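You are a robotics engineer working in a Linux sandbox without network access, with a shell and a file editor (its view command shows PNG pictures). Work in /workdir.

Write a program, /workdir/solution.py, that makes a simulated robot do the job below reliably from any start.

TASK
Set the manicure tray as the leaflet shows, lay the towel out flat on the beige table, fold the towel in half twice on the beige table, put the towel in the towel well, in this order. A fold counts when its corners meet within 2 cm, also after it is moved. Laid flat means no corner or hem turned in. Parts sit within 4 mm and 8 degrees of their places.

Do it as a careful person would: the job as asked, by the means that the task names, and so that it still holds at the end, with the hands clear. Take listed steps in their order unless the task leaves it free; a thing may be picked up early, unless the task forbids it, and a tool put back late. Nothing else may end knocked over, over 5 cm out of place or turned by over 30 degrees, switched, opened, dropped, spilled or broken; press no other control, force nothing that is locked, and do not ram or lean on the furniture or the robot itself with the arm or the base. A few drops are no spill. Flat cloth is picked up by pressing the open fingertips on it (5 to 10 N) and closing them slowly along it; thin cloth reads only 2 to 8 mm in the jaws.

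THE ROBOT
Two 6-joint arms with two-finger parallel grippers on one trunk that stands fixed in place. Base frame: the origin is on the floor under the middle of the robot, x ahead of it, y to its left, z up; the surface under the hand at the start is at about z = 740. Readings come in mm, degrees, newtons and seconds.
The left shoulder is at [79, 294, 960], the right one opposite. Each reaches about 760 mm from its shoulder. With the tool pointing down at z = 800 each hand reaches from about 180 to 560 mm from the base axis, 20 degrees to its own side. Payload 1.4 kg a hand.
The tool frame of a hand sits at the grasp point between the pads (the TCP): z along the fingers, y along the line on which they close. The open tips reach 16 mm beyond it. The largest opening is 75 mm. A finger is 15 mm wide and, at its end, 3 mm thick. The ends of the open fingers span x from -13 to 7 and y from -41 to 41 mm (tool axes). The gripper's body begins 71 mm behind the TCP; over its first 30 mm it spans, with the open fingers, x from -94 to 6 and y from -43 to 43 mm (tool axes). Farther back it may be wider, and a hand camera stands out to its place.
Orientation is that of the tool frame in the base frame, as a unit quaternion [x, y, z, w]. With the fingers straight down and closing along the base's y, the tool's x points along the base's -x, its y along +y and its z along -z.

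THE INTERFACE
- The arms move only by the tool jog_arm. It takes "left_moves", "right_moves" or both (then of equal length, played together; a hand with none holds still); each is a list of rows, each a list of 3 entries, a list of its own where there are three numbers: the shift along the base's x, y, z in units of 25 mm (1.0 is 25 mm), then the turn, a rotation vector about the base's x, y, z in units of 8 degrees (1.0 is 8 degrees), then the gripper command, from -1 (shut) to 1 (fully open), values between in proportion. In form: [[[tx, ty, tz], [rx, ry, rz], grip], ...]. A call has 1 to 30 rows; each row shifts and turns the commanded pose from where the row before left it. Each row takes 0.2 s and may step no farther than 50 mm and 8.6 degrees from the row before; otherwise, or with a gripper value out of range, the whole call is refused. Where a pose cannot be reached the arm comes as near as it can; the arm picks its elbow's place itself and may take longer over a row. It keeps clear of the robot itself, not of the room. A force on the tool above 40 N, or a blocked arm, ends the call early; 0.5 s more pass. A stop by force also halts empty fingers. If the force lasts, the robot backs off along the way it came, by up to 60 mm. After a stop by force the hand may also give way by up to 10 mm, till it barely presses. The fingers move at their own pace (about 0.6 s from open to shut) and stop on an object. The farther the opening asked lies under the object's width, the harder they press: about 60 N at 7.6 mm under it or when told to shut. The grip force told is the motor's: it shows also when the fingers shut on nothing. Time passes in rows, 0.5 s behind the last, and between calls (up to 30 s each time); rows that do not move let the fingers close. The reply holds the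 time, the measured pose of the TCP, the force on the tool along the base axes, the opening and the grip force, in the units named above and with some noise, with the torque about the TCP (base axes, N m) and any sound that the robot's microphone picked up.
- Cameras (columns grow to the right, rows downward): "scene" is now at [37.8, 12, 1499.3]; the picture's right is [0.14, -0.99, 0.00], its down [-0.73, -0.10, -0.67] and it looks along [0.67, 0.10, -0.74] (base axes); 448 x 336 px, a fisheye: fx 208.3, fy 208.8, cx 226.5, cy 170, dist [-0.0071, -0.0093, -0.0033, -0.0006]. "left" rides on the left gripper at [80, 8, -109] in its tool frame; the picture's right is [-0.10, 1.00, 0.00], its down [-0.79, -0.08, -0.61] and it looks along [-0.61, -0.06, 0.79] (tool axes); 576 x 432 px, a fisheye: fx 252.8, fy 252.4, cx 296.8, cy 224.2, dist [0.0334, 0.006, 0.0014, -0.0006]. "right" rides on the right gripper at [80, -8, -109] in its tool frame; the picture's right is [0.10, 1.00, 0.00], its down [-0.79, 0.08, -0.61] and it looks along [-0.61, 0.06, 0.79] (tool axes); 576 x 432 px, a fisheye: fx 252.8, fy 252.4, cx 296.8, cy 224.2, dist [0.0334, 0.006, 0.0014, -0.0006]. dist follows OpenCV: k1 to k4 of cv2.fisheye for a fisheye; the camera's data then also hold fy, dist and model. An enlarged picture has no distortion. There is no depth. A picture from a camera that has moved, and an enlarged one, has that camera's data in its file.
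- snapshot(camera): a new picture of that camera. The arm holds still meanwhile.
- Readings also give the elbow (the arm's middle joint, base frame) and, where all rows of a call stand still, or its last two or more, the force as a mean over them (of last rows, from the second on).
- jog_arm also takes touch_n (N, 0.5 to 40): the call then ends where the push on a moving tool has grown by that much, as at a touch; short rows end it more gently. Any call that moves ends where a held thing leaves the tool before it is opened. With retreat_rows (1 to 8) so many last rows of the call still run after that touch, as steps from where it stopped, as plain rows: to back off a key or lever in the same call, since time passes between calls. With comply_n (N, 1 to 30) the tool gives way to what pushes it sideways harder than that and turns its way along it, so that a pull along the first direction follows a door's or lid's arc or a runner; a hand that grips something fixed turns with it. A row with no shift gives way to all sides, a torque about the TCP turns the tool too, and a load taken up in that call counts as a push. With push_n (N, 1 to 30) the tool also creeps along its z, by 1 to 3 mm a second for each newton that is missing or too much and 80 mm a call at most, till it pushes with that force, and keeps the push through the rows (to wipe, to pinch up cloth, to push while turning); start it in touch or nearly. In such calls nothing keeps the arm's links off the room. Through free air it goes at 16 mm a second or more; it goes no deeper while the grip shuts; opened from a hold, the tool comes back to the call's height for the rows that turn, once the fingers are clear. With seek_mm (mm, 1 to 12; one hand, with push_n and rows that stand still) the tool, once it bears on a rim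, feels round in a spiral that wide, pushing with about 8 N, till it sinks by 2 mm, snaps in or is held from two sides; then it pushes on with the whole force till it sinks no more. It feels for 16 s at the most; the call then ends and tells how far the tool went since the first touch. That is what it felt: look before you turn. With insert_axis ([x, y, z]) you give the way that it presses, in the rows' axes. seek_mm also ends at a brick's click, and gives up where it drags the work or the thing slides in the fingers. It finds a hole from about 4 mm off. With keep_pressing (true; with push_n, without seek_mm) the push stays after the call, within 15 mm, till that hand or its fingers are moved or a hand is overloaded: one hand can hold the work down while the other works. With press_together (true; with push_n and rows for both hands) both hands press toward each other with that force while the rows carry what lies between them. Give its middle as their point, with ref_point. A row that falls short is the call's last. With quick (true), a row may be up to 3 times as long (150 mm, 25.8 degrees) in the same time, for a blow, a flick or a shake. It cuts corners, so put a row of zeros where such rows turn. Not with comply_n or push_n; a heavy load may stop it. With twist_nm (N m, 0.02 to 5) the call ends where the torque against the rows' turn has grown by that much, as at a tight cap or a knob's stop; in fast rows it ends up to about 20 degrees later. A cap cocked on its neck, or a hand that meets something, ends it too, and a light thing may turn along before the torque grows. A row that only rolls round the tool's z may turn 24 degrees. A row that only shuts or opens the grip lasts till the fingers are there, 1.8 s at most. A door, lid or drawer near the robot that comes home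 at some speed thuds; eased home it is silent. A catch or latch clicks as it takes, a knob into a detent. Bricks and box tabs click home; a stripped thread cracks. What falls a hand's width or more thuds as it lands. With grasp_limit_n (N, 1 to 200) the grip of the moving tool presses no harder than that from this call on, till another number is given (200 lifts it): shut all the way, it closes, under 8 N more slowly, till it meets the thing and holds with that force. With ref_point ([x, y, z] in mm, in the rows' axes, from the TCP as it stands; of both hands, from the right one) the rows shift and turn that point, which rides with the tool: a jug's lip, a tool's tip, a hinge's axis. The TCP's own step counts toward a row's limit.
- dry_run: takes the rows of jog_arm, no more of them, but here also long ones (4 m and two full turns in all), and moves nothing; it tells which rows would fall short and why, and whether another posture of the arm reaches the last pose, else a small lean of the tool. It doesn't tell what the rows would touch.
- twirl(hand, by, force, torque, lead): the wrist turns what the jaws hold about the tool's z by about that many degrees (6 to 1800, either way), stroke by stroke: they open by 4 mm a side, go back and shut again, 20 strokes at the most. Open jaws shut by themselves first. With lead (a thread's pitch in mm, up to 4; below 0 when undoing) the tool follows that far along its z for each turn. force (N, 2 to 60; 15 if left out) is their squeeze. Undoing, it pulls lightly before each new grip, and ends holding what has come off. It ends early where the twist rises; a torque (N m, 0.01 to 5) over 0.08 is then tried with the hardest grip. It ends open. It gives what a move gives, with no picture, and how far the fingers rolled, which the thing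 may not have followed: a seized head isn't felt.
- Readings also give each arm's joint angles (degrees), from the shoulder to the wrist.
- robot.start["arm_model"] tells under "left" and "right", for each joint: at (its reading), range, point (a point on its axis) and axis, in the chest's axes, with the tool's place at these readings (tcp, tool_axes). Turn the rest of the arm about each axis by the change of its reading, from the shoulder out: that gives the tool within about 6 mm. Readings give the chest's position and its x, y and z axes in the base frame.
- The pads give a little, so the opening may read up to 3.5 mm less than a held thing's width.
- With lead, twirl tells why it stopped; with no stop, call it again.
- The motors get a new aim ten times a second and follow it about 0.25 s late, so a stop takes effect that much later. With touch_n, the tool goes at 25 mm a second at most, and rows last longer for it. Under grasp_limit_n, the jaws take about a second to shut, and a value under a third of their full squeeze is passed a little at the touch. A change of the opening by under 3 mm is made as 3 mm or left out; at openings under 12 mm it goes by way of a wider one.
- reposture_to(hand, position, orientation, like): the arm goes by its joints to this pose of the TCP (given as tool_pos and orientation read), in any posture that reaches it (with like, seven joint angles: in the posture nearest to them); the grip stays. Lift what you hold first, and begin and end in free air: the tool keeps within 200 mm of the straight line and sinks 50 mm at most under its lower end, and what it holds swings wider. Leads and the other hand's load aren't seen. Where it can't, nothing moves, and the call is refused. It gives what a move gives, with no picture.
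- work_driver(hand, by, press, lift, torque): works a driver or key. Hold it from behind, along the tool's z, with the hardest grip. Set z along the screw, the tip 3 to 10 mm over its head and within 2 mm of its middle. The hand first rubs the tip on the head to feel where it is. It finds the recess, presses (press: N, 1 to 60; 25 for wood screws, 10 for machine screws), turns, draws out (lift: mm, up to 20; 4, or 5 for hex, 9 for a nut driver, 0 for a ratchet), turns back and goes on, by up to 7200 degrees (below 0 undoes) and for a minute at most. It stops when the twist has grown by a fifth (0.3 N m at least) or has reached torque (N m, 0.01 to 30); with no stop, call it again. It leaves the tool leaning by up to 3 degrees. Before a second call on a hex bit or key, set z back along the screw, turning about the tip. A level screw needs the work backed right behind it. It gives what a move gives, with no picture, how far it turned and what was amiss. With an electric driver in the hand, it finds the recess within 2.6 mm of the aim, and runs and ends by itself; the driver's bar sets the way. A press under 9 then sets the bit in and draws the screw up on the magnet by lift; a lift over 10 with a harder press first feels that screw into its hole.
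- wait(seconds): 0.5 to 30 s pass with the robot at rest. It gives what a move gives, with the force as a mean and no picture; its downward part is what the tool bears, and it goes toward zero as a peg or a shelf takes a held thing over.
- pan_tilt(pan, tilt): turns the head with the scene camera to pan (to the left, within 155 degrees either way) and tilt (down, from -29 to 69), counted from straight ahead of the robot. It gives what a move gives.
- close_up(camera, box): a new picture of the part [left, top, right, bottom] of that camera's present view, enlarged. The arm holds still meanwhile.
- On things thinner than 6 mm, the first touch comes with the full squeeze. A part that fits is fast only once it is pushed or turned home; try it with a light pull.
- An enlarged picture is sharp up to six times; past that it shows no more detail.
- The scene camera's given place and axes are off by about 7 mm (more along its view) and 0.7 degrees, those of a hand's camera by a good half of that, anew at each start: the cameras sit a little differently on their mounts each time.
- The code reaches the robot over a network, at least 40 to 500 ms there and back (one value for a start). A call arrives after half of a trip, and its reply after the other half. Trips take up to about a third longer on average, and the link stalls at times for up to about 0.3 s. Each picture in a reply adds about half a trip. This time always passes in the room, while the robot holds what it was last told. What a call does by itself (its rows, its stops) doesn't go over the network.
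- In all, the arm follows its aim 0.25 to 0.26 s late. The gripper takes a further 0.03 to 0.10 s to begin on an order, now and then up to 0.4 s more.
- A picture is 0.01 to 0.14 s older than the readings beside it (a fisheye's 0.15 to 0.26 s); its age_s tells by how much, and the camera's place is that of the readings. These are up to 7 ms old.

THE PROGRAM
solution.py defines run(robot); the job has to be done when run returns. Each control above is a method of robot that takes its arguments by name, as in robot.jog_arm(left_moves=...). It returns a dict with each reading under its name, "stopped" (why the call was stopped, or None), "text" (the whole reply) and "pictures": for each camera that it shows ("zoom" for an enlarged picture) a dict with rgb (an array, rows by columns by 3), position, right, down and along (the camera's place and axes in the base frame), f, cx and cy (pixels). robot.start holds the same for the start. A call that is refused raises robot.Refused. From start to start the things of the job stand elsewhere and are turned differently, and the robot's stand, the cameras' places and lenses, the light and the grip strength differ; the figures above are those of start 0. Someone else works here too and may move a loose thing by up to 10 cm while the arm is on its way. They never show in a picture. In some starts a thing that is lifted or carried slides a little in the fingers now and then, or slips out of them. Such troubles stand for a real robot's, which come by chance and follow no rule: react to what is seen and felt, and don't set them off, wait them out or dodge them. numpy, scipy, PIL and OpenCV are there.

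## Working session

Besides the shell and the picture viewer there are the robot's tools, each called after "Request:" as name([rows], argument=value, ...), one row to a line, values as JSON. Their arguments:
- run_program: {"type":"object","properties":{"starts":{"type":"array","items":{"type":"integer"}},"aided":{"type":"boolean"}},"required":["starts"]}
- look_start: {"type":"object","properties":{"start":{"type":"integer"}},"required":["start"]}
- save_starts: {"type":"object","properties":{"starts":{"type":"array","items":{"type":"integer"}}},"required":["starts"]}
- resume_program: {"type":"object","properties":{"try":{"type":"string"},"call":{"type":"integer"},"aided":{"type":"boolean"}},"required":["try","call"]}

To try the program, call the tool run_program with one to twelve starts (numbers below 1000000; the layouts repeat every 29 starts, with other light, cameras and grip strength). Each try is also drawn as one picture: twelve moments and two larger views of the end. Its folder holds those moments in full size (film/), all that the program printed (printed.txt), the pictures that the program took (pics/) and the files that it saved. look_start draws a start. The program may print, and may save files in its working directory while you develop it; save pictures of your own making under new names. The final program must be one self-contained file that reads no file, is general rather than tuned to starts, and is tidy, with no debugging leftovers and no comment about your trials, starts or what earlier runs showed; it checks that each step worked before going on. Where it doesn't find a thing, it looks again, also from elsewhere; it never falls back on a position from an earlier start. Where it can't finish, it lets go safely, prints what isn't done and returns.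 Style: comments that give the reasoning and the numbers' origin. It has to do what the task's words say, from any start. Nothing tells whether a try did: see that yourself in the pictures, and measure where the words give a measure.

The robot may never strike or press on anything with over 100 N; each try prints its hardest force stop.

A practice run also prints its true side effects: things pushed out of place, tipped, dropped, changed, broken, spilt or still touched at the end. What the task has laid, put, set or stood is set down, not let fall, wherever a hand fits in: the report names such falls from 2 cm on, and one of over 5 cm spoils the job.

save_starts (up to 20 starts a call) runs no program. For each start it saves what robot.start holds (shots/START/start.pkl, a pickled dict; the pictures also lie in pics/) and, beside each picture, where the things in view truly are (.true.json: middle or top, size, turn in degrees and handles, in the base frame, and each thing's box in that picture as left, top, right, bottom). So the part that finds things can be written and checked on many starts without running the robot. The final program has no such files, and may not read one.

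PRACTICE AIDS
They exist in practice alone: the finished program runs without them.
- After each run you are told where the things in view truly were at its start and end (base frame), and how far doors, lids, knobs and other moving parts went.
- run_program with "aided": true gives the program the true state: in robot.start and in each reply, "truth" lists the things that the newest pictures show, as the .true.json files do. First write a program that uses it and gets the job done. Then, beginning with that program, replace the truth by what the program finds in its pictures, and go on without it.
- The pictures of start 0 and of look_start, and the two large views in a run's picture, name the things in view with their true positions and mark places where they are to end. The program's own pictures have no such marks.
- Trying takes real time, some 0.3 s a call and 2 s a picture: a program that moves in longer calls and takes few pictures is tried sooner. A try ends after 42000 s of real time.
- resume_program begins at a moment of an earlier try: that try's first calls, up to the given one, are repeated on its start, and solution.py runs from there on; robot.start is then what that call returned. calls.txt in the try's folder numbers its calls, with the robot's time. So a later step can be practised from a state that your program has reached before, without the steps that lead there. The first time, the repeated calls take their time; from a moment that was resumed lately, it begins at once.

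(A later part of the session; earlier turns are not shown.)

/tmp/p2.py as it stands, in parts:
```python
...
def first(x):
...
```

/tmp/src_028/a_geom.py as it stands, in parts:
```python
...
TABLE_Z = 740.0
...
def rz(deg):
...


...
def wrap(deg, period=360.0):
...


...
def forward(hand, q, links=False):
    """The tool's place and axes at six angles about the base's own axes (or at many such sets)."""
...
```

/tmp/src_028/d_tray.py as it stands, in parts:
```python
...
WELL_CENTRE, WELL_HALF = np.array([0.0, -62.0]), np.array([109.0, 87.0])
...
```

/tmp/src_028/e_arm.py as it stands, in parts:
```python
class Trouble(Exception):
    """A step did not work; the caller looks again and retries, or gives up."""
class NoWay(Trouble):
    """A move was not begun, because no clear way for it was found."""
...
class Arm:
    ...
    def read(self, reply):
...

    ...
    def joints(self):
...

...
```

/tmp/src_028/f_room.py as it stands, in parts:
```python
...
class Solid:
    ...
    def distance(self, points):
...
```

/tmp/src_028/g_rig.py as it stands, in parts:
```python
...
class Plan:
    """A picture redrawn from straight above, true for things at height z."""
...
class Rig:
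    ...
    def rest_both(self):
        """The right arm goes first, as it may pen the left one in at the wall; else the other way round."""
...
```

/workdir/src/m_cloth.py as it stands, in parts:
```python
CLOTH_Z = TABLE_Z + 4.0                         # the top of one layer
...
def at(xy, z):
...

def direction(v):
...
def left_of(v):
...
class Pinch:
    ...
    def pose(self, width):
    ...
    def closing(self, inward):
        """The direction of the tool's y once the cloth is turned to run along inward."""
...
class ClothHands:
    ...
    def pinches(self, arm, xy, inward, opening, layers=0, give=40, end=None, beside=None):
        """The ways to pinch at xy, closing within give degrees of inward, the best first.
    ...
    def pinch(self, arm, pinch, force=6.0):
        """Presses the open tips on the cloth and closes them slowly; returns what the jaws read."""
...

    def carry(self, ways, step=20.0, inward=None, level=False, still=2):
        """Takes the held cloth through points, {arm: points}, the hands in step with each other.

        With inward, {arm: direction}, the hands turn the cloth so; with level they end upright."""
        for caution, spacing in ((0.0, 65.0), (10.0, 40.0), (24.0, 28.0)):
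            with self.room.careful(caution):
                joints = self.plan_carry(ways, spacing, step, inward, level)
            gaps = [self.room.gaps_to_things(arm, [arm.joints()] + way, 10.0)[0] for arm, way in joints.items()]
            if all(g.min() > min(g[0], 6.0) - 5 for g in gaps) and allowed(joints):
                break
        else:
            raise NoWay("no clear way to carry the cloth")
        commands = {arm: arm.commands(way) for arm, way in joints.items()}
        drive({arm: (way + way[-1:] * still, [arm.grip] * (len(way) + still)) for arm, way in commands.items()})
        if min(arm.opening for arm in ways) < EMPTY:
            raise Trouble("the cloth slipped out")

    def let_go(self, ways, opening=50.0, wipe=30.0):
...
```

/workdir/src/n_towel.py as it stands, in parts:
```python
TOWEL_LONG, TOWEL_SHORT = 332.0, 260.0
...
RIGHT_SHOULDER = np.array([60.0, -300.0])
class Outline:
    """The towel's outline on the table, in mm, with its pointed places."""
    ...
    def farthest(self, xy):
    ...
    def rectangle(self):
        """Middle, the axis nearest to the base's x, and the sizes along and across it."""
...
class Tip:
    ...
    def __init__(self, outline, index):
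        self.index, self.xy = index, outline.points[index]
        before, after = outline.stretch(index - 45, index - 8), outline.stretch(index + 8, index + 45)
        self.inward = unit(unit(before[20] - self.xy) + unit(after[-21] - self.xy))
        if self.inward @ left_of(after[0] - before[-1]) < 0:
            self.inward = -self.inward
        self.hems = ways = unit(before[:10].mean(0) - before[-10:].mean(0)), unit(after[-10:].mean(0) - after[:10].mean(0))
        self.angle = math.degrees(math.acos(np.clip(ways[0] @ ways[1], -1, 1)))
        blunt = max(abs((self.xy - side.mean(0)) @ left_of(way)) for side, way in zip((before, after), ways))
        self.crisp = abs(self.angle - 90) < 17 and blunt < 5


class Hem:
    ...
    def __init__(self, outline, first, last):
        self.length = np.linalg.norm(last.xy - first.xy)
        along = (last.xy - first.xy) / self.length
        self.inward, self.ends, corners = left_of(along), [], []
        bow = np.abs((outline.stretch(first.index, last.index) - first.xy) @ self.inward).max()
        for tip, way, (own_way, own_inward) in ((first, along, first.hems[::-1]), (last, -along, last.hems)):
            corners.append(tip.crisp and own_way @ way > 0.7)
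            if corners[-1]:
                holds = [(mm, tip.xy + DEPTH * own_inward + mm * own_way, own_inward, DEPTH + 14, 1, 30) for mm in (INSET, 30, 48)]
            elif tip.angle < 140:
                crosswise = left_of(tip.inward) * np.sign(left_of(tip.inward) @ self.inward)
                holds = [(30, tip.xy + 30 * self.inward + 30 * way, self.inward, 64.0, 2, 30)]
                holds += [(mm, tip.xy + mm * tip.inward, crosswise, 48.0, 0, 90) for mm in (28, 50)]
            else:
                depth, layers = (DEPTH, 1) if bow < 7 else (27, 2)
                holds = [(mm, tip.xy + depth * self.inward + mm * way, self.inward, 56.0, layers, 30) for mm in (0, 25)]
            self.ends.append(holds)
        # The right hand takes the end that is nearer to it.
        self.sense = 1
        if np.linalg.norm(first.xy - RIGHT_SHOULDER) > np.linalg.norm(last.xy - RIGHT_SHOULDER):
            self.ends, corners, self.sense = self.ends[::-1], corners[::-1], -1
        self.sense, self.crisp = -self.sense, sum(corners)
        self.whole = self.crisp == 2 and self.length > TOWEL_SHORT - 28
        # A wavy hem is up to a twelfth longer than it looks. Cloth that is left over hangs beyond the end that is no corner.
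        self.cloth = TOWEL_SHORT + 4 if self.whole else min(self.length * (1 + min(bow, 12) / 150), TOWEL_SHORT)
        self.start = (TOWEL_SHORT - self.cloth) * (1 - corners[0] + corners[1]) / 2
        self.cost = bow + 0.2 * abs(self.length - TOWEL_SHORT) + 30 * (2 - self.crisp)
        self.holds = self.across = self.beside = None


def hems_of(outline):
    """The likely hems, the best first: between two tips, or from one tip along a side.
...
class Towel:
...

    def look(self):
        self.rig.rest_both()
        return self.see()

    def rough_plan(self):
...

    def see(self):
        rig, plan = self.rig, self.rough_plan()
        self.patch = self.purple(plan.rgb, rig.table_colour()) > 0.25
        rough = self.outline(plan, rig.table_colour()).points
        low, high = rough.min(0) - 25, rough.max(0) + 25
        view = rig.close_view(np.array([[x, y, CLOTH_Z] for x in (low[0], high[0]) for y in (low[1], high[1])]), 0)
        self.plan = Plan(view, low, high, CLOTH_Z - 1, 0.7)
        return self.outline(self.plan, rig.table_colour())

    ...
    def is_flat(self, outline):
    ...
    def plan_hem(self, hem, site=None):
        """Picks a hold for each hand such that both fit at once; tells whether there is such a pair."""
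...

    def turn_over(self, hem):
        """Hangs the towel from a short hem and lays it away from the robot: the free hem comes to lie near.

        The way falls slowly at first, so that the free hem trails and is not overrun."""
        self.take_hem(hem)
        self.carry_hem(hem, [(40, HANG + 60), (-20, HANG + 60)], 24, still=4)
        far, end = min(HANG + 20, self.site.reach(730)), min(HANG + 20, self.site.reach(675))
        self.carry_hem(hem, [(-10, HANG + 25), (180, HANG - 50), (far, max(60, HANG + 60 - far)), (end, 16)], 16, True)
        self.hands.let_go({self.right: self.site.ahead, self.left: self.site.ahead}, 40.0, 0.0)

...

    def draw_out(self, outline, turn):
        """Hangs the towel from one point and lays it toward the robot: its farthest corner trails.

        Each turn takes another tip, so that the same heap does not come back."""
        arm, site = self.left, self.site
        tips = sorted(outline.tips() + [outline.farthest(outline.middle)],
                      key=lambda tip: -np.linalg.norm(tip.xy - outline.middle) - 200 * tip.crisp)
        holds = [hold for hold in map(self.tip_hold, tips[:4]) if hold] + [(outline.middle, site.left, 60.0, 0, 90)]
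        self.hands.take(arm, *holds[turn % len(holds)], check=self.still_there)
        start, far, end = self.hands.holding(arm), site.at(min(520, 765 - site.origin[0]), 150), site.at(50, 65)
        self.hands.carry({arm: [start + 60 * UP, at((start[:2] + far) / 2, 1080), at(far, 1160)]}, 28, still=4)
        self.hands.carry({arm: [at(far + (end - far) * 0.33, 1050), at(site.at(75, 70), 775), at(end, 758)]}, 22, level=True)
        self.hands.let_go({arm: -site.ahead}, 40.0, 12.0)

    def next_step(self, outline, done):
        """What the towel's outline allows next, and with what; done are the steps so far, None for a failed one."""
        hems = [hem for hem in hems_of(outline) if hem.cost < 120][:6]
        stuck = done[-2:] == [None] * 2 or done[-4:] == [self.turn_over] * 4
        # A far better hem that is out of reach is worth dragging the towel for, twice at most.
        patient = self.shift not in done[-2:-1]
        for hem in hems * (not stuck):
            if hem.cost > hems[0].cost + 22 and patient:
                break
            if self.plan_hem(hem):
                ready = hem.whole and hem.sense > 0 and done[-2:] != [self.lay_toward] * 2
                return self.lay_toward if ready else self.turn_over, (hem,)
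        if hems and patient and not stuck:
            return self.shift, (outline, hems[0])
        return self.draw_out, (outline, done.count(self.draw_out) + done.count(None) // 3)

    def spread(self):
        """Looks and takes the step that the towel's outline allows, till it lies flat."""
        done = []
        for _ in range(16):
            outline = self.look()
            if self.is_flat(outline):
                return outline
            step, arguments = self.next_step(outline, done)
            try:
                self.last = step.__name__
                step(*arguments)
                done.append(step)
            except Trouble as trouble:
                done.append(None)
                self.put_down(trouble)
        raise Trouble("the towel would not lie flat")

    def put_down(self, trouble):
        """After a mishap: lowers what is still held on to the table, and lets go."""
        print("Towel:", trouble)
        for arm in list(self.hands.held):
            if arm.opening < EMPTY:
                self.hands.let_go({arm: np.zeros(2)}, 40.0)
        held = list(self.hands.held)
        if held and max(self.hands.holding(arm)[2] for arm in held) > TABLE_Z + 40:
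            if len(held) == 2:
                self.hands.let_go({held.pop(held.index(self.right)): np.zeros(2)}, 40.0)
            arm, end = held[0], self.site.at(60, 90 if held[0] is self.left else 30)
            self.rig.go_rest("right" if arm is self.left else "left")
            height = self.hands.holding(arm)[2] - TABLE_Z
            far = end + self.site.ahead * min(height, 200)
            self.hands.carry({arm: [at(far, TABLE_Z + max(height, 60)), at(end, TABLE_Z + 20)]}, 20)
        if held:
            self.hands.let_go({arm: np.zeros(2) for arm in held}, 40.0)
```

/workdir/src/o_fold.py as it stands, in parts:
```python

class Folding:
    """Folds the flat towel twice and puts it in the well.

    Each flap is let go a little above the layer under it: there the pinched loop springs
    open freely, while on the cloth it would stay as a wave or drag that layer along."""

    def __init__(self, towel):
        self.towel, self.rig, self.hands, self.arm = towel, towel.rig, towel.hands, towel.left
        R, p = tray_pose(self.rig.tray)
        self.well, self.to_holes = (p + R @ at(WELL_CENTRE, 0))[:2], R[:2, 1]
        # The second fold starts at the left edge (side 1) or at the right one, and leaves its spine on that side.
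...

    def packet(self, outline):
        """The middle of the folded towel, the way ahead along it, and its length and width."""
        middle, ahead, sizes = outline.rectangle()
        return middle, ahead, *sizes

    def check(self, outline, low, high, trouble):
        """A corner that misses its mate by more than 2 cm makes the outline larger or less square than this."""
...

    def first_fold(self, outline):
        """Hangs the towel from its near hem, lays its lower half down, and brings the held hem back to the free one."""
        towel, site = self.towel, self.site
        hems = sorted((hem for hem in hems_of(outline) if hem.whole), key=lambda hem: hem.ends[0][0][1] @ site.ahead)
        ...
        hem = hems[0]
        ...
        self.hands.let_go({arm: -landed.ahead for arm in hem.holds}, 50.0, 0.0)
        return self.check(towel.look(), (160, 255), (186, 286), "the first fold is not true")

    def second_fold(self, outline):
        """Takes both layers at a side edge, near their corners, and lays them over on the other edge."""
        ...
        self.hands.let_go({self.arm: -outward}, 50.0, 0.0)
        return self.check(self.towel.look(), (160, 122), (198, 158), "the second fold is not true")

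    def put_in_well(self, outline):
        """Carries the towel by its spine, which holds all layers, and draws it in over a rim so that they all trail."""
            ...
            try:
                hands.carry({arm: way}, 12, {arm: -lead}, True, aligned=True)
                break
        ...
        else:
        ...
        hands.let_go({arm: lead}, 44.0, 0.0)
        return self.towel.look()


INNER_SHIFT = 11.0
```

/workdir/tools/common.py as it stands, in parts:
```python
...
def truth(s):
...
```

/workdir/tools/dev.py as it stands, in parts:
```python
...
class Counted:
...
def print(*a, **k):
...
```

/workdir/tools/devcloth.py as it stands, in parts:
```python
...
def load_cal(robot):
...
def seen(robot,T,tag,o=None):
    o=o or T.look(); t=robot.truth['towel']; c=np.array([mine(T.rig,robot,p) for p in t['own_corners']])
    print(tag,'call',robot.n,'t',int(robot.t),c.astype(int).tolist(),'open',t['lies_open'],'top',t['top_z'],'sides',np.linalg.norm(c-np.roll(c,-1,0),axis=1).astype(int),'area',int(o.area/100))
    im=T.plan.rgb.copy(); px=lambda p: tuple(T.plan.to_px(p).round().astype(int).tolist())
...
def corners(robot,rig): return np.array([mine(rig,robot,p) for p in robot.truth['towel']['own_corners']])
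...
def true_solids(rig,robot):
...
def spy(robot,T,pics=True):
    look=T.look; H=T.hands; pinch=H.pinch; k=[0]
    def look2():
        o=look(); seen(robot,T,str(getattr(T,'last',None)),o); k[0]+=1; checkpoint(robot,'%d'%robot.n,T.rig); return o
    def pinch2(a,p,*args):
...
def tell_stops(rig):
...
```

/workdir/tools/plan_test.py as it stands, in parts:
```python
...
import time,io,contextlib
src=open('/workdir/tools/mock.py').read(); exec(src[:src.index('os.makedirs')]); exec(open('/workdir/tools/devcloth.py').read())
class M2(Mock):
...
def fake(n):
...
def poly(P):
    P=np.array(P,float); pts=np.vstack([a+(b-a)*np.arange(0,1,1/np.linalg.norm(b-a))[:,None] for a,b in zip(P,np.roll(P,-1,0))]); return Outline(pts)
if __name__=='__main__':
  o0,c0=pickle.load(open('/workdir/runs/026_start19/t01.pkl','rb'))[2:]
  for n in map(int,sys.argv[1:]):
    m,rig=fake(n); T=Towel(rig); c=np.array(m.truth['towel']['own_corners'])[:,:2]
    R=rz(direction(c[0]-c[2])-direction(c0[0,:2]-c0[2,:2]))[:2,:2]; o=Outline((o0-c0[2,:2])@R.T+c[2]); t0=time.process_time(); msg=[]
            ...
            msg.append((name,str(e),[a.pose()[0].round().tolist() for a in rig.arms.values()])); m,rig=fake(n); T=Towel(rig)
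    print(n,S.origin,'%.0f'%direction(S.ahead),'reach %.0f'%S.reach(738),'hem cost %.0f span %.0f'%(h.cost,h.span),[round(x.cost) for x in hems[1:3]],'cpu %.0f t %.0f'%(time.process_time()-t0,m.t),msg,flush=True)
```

```bash
cd /workdir && python - <<'E'
s=open('src/n_towel.py').read()
s=s.replace('''        self.sense = 1
        if np.linalg.norm(first.xy - RIGHT_SHOULDER) > np.linalg.norm(last.xy - RIGHT_SHOULDER):
            self.ends, corners, self.sense = self.ends[::-1], corners[::-1], -1
        self.sense, self.crisp = -self.sense, sum(corners)
''','''        self.sense = 1 if np.linalg.norm(first.xy - RIGHT_SHOULDER) > np.linalg.norm(last.xy - RIGHT_SHOULDER) else -1
        self.ends, corners, self.crisp = self.ends[::-self.sense], corners[::-self.sense], sum(corners)
''')
s=s.replace('''    def look(self):
        self.rig.rest_both()
        return self.see()
''','''    def look(self, z=CLOTH_Z - 1):
        self.rig.rest_both()
        return self.see(z)
''').replace("    def see(self):","    def see(self, z=CLOTH_Z - 1):").replace("Plan(view, low, high, CLOTH_Z - 1, 0.7)","Plan(view, low, high, z, 0.7)")
a=s.index("    def spread"); b=s.index("    def put_down"); s=s[:a]+s[b:]
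s=s.replace('''    def draw_out(self, outline, turn):
        """Hangs the towel from one point and lays it toward the robot: its farthest corner trails.

        Each turn takes another tip, so that the same heap does not come back."""
        arm, site = self.left, self.site
        tips = sorted(outline.tips() + [outline.farthest(outline.middle)],
                      key=lambda tip: -np.linalg.norm(tip.xy - outline.middle) - 200 * tip.crisp)
''','''    def draw_out(self, outline, turn):
        """Hangs the towel from one point and lays it toward the robot: its farthest corner trails.

        Crisp and far tips go first: a fold opens only from its crease, which lies on the far side.
        Each turn takes another tip, so that the same heap does not come back."""
        arm, site = self.left, self.site
        tips = sorted(outline.tips() + [outline.farthest(outline.middle)], key=lambda tip: -tip.xy[0] - 400 * tip.crisp)
''')
s=s.replace("        stuck = done[-2:] == [None] * 2 or done[-4:] == [self.turn_over] * 4\n","        stuck = done[-2:] == [None] * 2 or done[-4:] == [self.turn_over] * 4 or folded\n").replace("def next_step(self, outline, done):","def next_step(self, outline, done, folded):")
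open('src/n_towel.py','w').write(s)

s=open('src/m_cloth.py').read()
s=s.replace('''level=False, still=2):
        """Takes the held cloth through points, {arm: points}, the hands in step with each other.

        With inward, {arm: direction}, the hands turn the cloth so; with level they end upright."""''','''level=False, still=2, exact=False):
        """Takes the held cloth through points, {arm: points}, the hands in step with each other.

        With inward, {arm: direction}, the hands turn the cloth so; with level they end upright.
        With exact, nothing moves unless they can end within 18 mm and 15 degrees of what is asked."""''')
s=s.replace('''            raise NoWay("no clear way to carry the cloth")
''','''            raise NoWay("no clear way to carry the cloth")
        for arm, way in joints.items() if exact else ():
            (p, R), pinch = arm.forward(way[-1]), self.held[arm]
            if np.linalg.norm(p + R @ pinch.hold - ways[arm][-1]) > 18 or abs(wrap(direction(R[:, 1]) - pinch.closing(inward[arm]))) > 15:
                raise NoWay("the hand cannot bring the cloth there")
''')
open('src/m_cloth.py','w').write(s)

s=open('src/o_fold.py').read()
s=s.replace('\n\nINNER_SHIFT = 11.0\n','').replace('\n\nclass Folding:','''

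# Outlines (length and width) between which the corners of a fold can meet within 2 cm. True
# folds measure 172 by 268 and 180 by 140, with the layers' thickness and the tubes at the creases.
FOLDED = {1: ((160, 255), (186, 286)), 2: ((160, 122), (198, 158))}
INNER_SHIFT = 11.0


class Folding:''')
a=s.index("    def packet"); b=s.index("    def first_fold")
s=s[:a]+'''    def is_folded(self, outline, times):
        sizes, (low, high) = outline.rectangle()[2], FOLDED[times]
        return (sizes > low).all() and (sizes < high).all() and outline.area > 0.86 * sizes.prod()

    def beyond_well(self, outline):
        """By how many mm the outline passes the well's rim."""
        return (np.abs((outline.points - self.well) @ np.c_[left_of(self.to_holes), self.to_holes]) - WELL_HALF).max()

'''+s[b:]
s=s.replace('''        return self.check(towel.look(), (160, 255), (186, 286), "the first fold is not true")\n''','')
s=s.replace('''        return self.check(self.towel.look(), (160, 122), (198, 158), "the second fold is not true")\n''','')
s=s.replace("aligned=True","exact=True").replace("        return self.towel.look()\n",'''
    def finish(self):
        """Looks, and takes the step that what it sees calls for, till the towel is in the well."""
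        towel, done, folds = self.towel, [], 0
        for _ in range(26):
            if done[-1:] == [self.put_in_well]:
                beyond = self.beyond_well(towel.look(TABLE_Z + 22))
                if beyond > 12:
                    raise Trouble("the towel lies %.0f mm over the well's rim" % beyond)
                return
            outline = towel.look()
            if folds and self.is_folded(outline, folds) and done[-3:] != [None] * 3:
                step, arguments = self.second_fold if folds == 1 else self.put_in_well, (outline,)
            elif towel.is_flat(outline) and done[-2:] != [None] * 2:
                folds, step, arguments = 0, self.first_fold, (outline,)
            else:
                step, arguments = towel.next_step(outline, done, folds > 0)
                folds = 0
            try:
                towel.last = step.__name__
                step(*arguments)
                done.append(step)
                folds += step in (self.first_fold, self.second_fold)
            except Trouble as trouble:
                done.append(None)
                towel.put_down(trouble)
        raise Trouble("the towel would not lie flat and fold")
''')
open('src/o_fold.py','w').write(s)

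s=open('tools/devcloth.py').read()
s=s.replace("    def look2():\n        o=look();","    def look2(*a):\n        o=look(*a);")
s=s.replace("'area',int(o.area/100))","'area',int(o.area/100),'rect',o.rectangle()[2].round())\n    D=spatial.distance.pdist(c[:,:2])\n    if 'fold' in tag or 'well' in tag: n=o.rectangle()[1]; print('   GAPS',D.round(),((c-c[c[:,2].argmin()])[:,:2]@np.c_[n,left_of(n)]).round().astype(int).tolist(),c[:,2].astype(int))")
open('tools/devcloth.py','w').write(s)
E
cat > exp22.py <<'E'
def run(robot):
    robot=Counted(robot); rig=load_cal(robot); true_solids(rig,robot); T=Towel(rig); tell_stops(rig); spy(robot,T,False); F=Folding(T)
    print('site',T.site.origin,direction(T.site.ahead),'fold',F.side,F.site.origin,direction(F.site.ahead),rig.front,rig.side)
    try: F.finish(); print('DONE')
    except Trouble as e: print('TROUBLE',e)
E
cat > /tmp/pt.py <<'E'
import sys; ns=list(map(int,sys.argv[1:])); sys.argv=sys.argv[:1]
src=open('/workdir/tools/plan_test.py').read(); exec(src[:src.index("if __name__")])
o0,c0=pickle.load(open('/workdir/runs/026_start19/t01.pkl','rb'))[2:]
def rect(S,u0,u1,v0,v1): return poly([S.at(u0,v0),S.at(u1,v0),S.at(u1,v1),S.at(u0,v1)])
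for n in ns:
    m,rig=fake(n); T=Towel(rig); F=Folding(T); c=np.array(m.truth['towel']['own_corners'])[:,:2]
    R=rz(direction(c[0]-c[2])-direction(c0[0,:2]-c0[2,:2]))[:2,:2]; o=Outline((o0-c0[2,:2])@R.T+c[2]); t0=time.process_time(); msg=[]; S=T.site; G=F.site
    def heap():
        st,a=T.next_step(o,[],False); msg.append(st.__name__+(' %.0f %.0f'%(a[0].length,a[0].cost) if st.__name__=='turn_over' else '')); st(*a)
    def toward():
        st,a=T.next_step(rect(S,40,260,0,260),[],False); msg.append(st.__name__); st(*a)
    for name,f in (('heap',heap),('toward',toward),('f1',lambda:F.first_fold(rect(S,0,332,0,260))),('f2',lambda:F.second_fold(rect(G,15,187,0,266))),
                   ('well',lambda:F.put_in_well(rect(G,10,190,*((0,140) if F.side>0 else (126,266)))))):
        T.still_there=lambda:None; T.see=lambda: rect(G,15,180,0,260)
        try: f(); rig.rest_both()
        except Trouble as e:
            msg.append((name,str(e),[a.pose()[0].round().tolist() for a in rig.arms.values()])); m,rig=fake(n); T=Towel(rig); F=Folding(T)
    print(n,F.side,G.origin,'%.0f'%direction(G.ahead),'cpu %.0f'%(time.process_time()-t0),msg,flush=True)
E
(OMP_NUM_THREADS=1 python /tmp/pt.py $(seq 0 14) > /tmp/a.txt 2>&1 &) ; OMP_NUM_THREADS=1 python /tmp/pt.py $(seq 15 28) > /tmp/b.txt 2>&1; sleep 20; cat /tmp/a.txt /tmp/b.txt
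```

```text
0 1 [245. 180.] 0 cpu 18 ['turn_over 196 70', 'lay_toward']
1 1 [245. 116.] 0 cpu 20 ['turn_over 196 70', 'lay_toward']
Traceback (most recent call last):
  File "/tmp/pt.py", line 15, in <module>
    try: f(); rig.rest_both()
         ~^^
  File "/tmp/pt.py", line 9, in heap
    st,a=T.next_step(o,[],False); msg.append(st.__name__+(' %.0f %.0f'%(a[0].length,a[0].cost) if st.__name__=='turn_over' else '')); st(*a)
                                                                                                                                      ~~^^^^
  File "/workdir/src/n_towel.py", line 272, in shift
    holds += [(self.tip_hold(tip), 70 * unit(self.site.left - tip.inward)) for tip in sorted(ends, key=lambda tip: -tip.xy[1])]
               ~~~~~~~~~~~~~^^^^^
  File "/workdir/src/n_towel.py", line 231, in tip_hold
    holds = [(tip.xy + 50 * tip.inward, tip.inward, 60.0, 1, 30)] * tip.crisp
            ~~~~~~~~~~~~~~~~~~~~~~~~~~~~~~~~~~~~~~~~~~~~~~~~~~~~~~^~~~~~~~~~~
TypeError: can't multiply sequence by non-int of type 'numpy.bool'
15 1 [310. 148.] 0 cpu 17 ['turn_over 196 70', 'lay_toward']
16 1 [245. 168.] 0 cpu 19 ['turn_over 196 70', 'lay_toward']
17 1 [295. 180.] 0 cpu 16 ['turn_over 196 70', 'lay_toward']
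18 1 [340. 100.] 0 cpu 18 ['turn_over 196 70', 'turn_over']
19 1 [245. 152.] 0 cpu 18 ['turn_over 196 70', 'turn_over']
Traceback (most recent call last):
  File "/tmp/pt.py", line 15, in <module>
    try: f(); rig.rest_both()
         ~^^
  File "/tmp/pt.py", line 9, in heap
    st,a=T.next_step(o,[],False); msg.append(st.__name__+(' %.0f %.0f'%(a[0].length,a[0].cost) if st.__name__=='turn_over' else '')); st(*a)
                                                                                                                                      ~~^^^^
  File "/workdir/src/n_towel.py", line 272, in shift
    holds += [(self.tip_hold(tip), 70 * unit(self.site.left - tip.inward)) for tip in sorted(ends, key=lambda tip: -tip.xy[1])]
               ~~~~~~~~~~~~~^^^^^
  File "/workdir/src/n_towel.py", line 231, in tip_hold
    holds = [(tip.xy + 50 * tip.inward, tip.inward, 60.0, 1, 30)] * tip.crisp
            ~~~~~~~~~~~~~~~~~~~~~~~~~~~~~~~~~~~~~~~~~~~~~~~~~~~~~~^~~~~~~~~~~
TypeError: can't multiply sequence by non-int of type 'numpy.bool'
```

```bash
cd /workdir && python - <<'E'
s=open('src/n_towel.py').read()
s=s.replace("self.crisp = abs(self.angle - 90) < 17 and blunt < 5","self.crisp = bool(abs(self.angle - 90) < 17 and blunt < 5)")
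s=s.replace("        self.cost = bow + 0.2 * abs(self.length - TOWEL_SHORT) + 30 * (2 - self.crisp)\n","        # The free hem comes to lie toward the robot; sides that face elsewhere are more likely folds.\n        self.cost = bow + 0.2 * abs(self.length - TOWEL_SHORT) + 30 * (2 - self.crisp) + 8 * (1 - self.inward[0])\n")
open('src/n_towel.py','w').write(s)
E
(OMP_NUM_THREADS=1 python /tmp/pt.py $(seq 2 14) > /tmp/a.txt 2>&1 &) ; OMP_NUM_THREADS=1 python /tmp/pt.py $(seq 18 28) > /tmp/b.txt 2>&1; sleep 50; cat /tmp/a.txt /tmp/b.txt
```

```text
2 1 [340. 116.] -5 cpu 23 ['shift', 'lay_toward', ('f2', 'the left hand cannot get at the cloth', [[259.0, 298.0, 1241.0], [259.0, -298.0, 1241.0]])]
3 1 [295. 120.] 0 cpu 17 ['turn_over 196 72', 'lay_toward']
4 1 [255. 196.] 2 cpu 20 ['turn_over 196 73', 'lay_toward', ('f2', 'the left hand cannot get at the cloth', [[256.0, 297.0, 1251.0], [259.0, -302.0, 1241.0]])]
5 -1 [245. 148.] 0 cpu 21 ['turn_over 196 75', 'lay_toward', ('f1', 'the hands cannot get at the near hem', [[256.0, 299.0, 1251.0], [256.0, -302.0, 1251.0]])]
6 -1 [245. 200.] 0 cpu 18 ['turn_over 196 73', 'lay_toward']
7 -1 [245. 248.] 0 cpu 14 ['shift', 'lay_toward']
8 1 [245.  68.] 0 cpu 16 ['shift', 'lay_toward']
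9 -1 [295. 200.] 0 cpu 17 ['turn_over 196 73', 'lay_toward']
10 1 [245.  84.] 0 cpu 19 ['turn_over 196 74', 'lay_toward']
11 -1 [245. 252.] 0 cpu 17 ['turn_over 196 74', 'lay_toward']
12 1 [265. 144.] 10 cpu 22 ['turn_over 196 73', 'lay_toward', ('f2', 'the left hand cannot get at the cloth', [[256.0, 298.0, 1251.0], [256.0, -302.0, 1251.0]])]
13 -1 [295. 132.] 0 cpu 17 ['turn_over 196 74', 'lay_toward']
14 1 [340. 164.] -7 cpu 15 ['shift', 'lay_toward', ('f2', 'the left hand cannot get at the cloth', [[256.0, 298.0, 1251.0], [259.0, -302.0, 1241.0]])]
18 1 [340. 100.] 0 cpu 19 ['turn_over 196 75', 'lay_toward']
19 1 [245. 152.] 0 cpu 17 ['turn_over 196 74', 'lay_toward']
20 1 [245.  80.] 0 cpu 15 ['shift', 'lay_toward']
21 -1 [230. 252.] 0 cpu 19 ['turn_over 196 75', 'lay_toward']
22 1 [245. 172.] 0 cpu 27 ['turn_over 196 75', 'lay_toward']
23 -1 [245.  64.] 0 cpu 18 ['turn_over 196 72', 'lay_toward']
24 1 [245. 164.] 0 cpu 13 ['turn_over 196 77', ('heap', 'the right hand cannot get at the cloth', [[443.0, 291.0, 740.0], [263.0, -300.0, 1245.0]]), 'lay_toward']
25 1 [300. 160.] 0 cpu 22 ['turn_over 196 74', 'lay_toward', ('f2', 'the left hand cannot get at the cloth', [[256.0, 298.0, 1251.0], [259.0, -302.0, 1241.0]])]
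26 1 [245. 160.] 0 cpu 17 ['turn_over 196 74', 'lay_toward']
27 -1 [285. 272.] 0 cpu 12 ['shift', 'lay_toward']
28 1 [245. 132.] 0 cpu 18 ['turn_over 196 71', 'lay_toward']
```

```bash
cd /workdir && cat > /tmp/pt2.py <<'E'
import sys; sys.argv=sys.argv[:1]
src=open('/workdir/tools/plan_test.py').read(); exec(src[:src.index("if __name__")])
def rect(S,u0,u1,v0,v1): return poly([S.at(u0,v0),S.at(u1,v0),S.at(u1,v1),S.at(u0,v1)])
m,rig=fake(4); T=Towel(rig); H=T.hands
for op in (58,52):
  for g in (35,40,45,50,55,60,65,70):
    w=H.pinches(T.left,np.array([310,rig.side-g-44]),np.array([0,-1.]),op,2,20); print(op,g,[(round(p.cost),p.askew) for p in w[:2]],end=' | ')
  print()
m,rig=fake(5); T=Towel(rig); F=Folding(T); o=rect(T.site,0,332,0,260); h=sorted((h for h in hems_of(o) if h.whole), key=lambda hem: hem.ends[0][0][1][0])[0]
for k,a in enumerate((T.right,T.left)):
    for i,*hold in h.ends[k]: print(a.hand,i,hold[0],[(round(p.cost),p.askew) for p in T.hands.pinches(a,*hold)[:3]])
print(T.plan_hem(h),T.plan_hem(h,F.site),rig.side,T.site.origin)
E
python /tmp/pt2.py
```

```text
58 35 [] | 58 40 [] | 58 45 [] | 58 50 [] | 58 55 [] | 58 60 [] | 58 65 [] | 58 70 [(28, np.int64(-20))] | 
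52 35 [] | 52 40 [] | 52 45 [] | 52 50 [] | 52 55 [] | 52 60 [] | 52 65 [] | 52 70 [(28, np.int64(-20))] | 
right 15.0 [310. 159.] [(1, np.int64(0)), (3, np.int64(10)), (3, np.int64(-10))]
right 30 [310. 174.] [(3, np.int64(10)), (4, np.int64(0)), (5, np.int64(0))]
right 48 [310. 192.] [(5, np.int64(0)), (7, np.int64(-10)), (7, np.int64(10))]
left 15.0 [310. 389.] [(25, np.int64(0)), (28, np.int64(10)), (30, np.int64(0))]
left 30 [310. 374.] [(18, np.int64(0)), (18, np.int64(20)), (20, np.int64(10))]
left 48 [310. 356.] [(8, np.int64(0)), (10, np.int64(10)), (11, np.int64(0))]
False False 425.0 [270. 144.]
```

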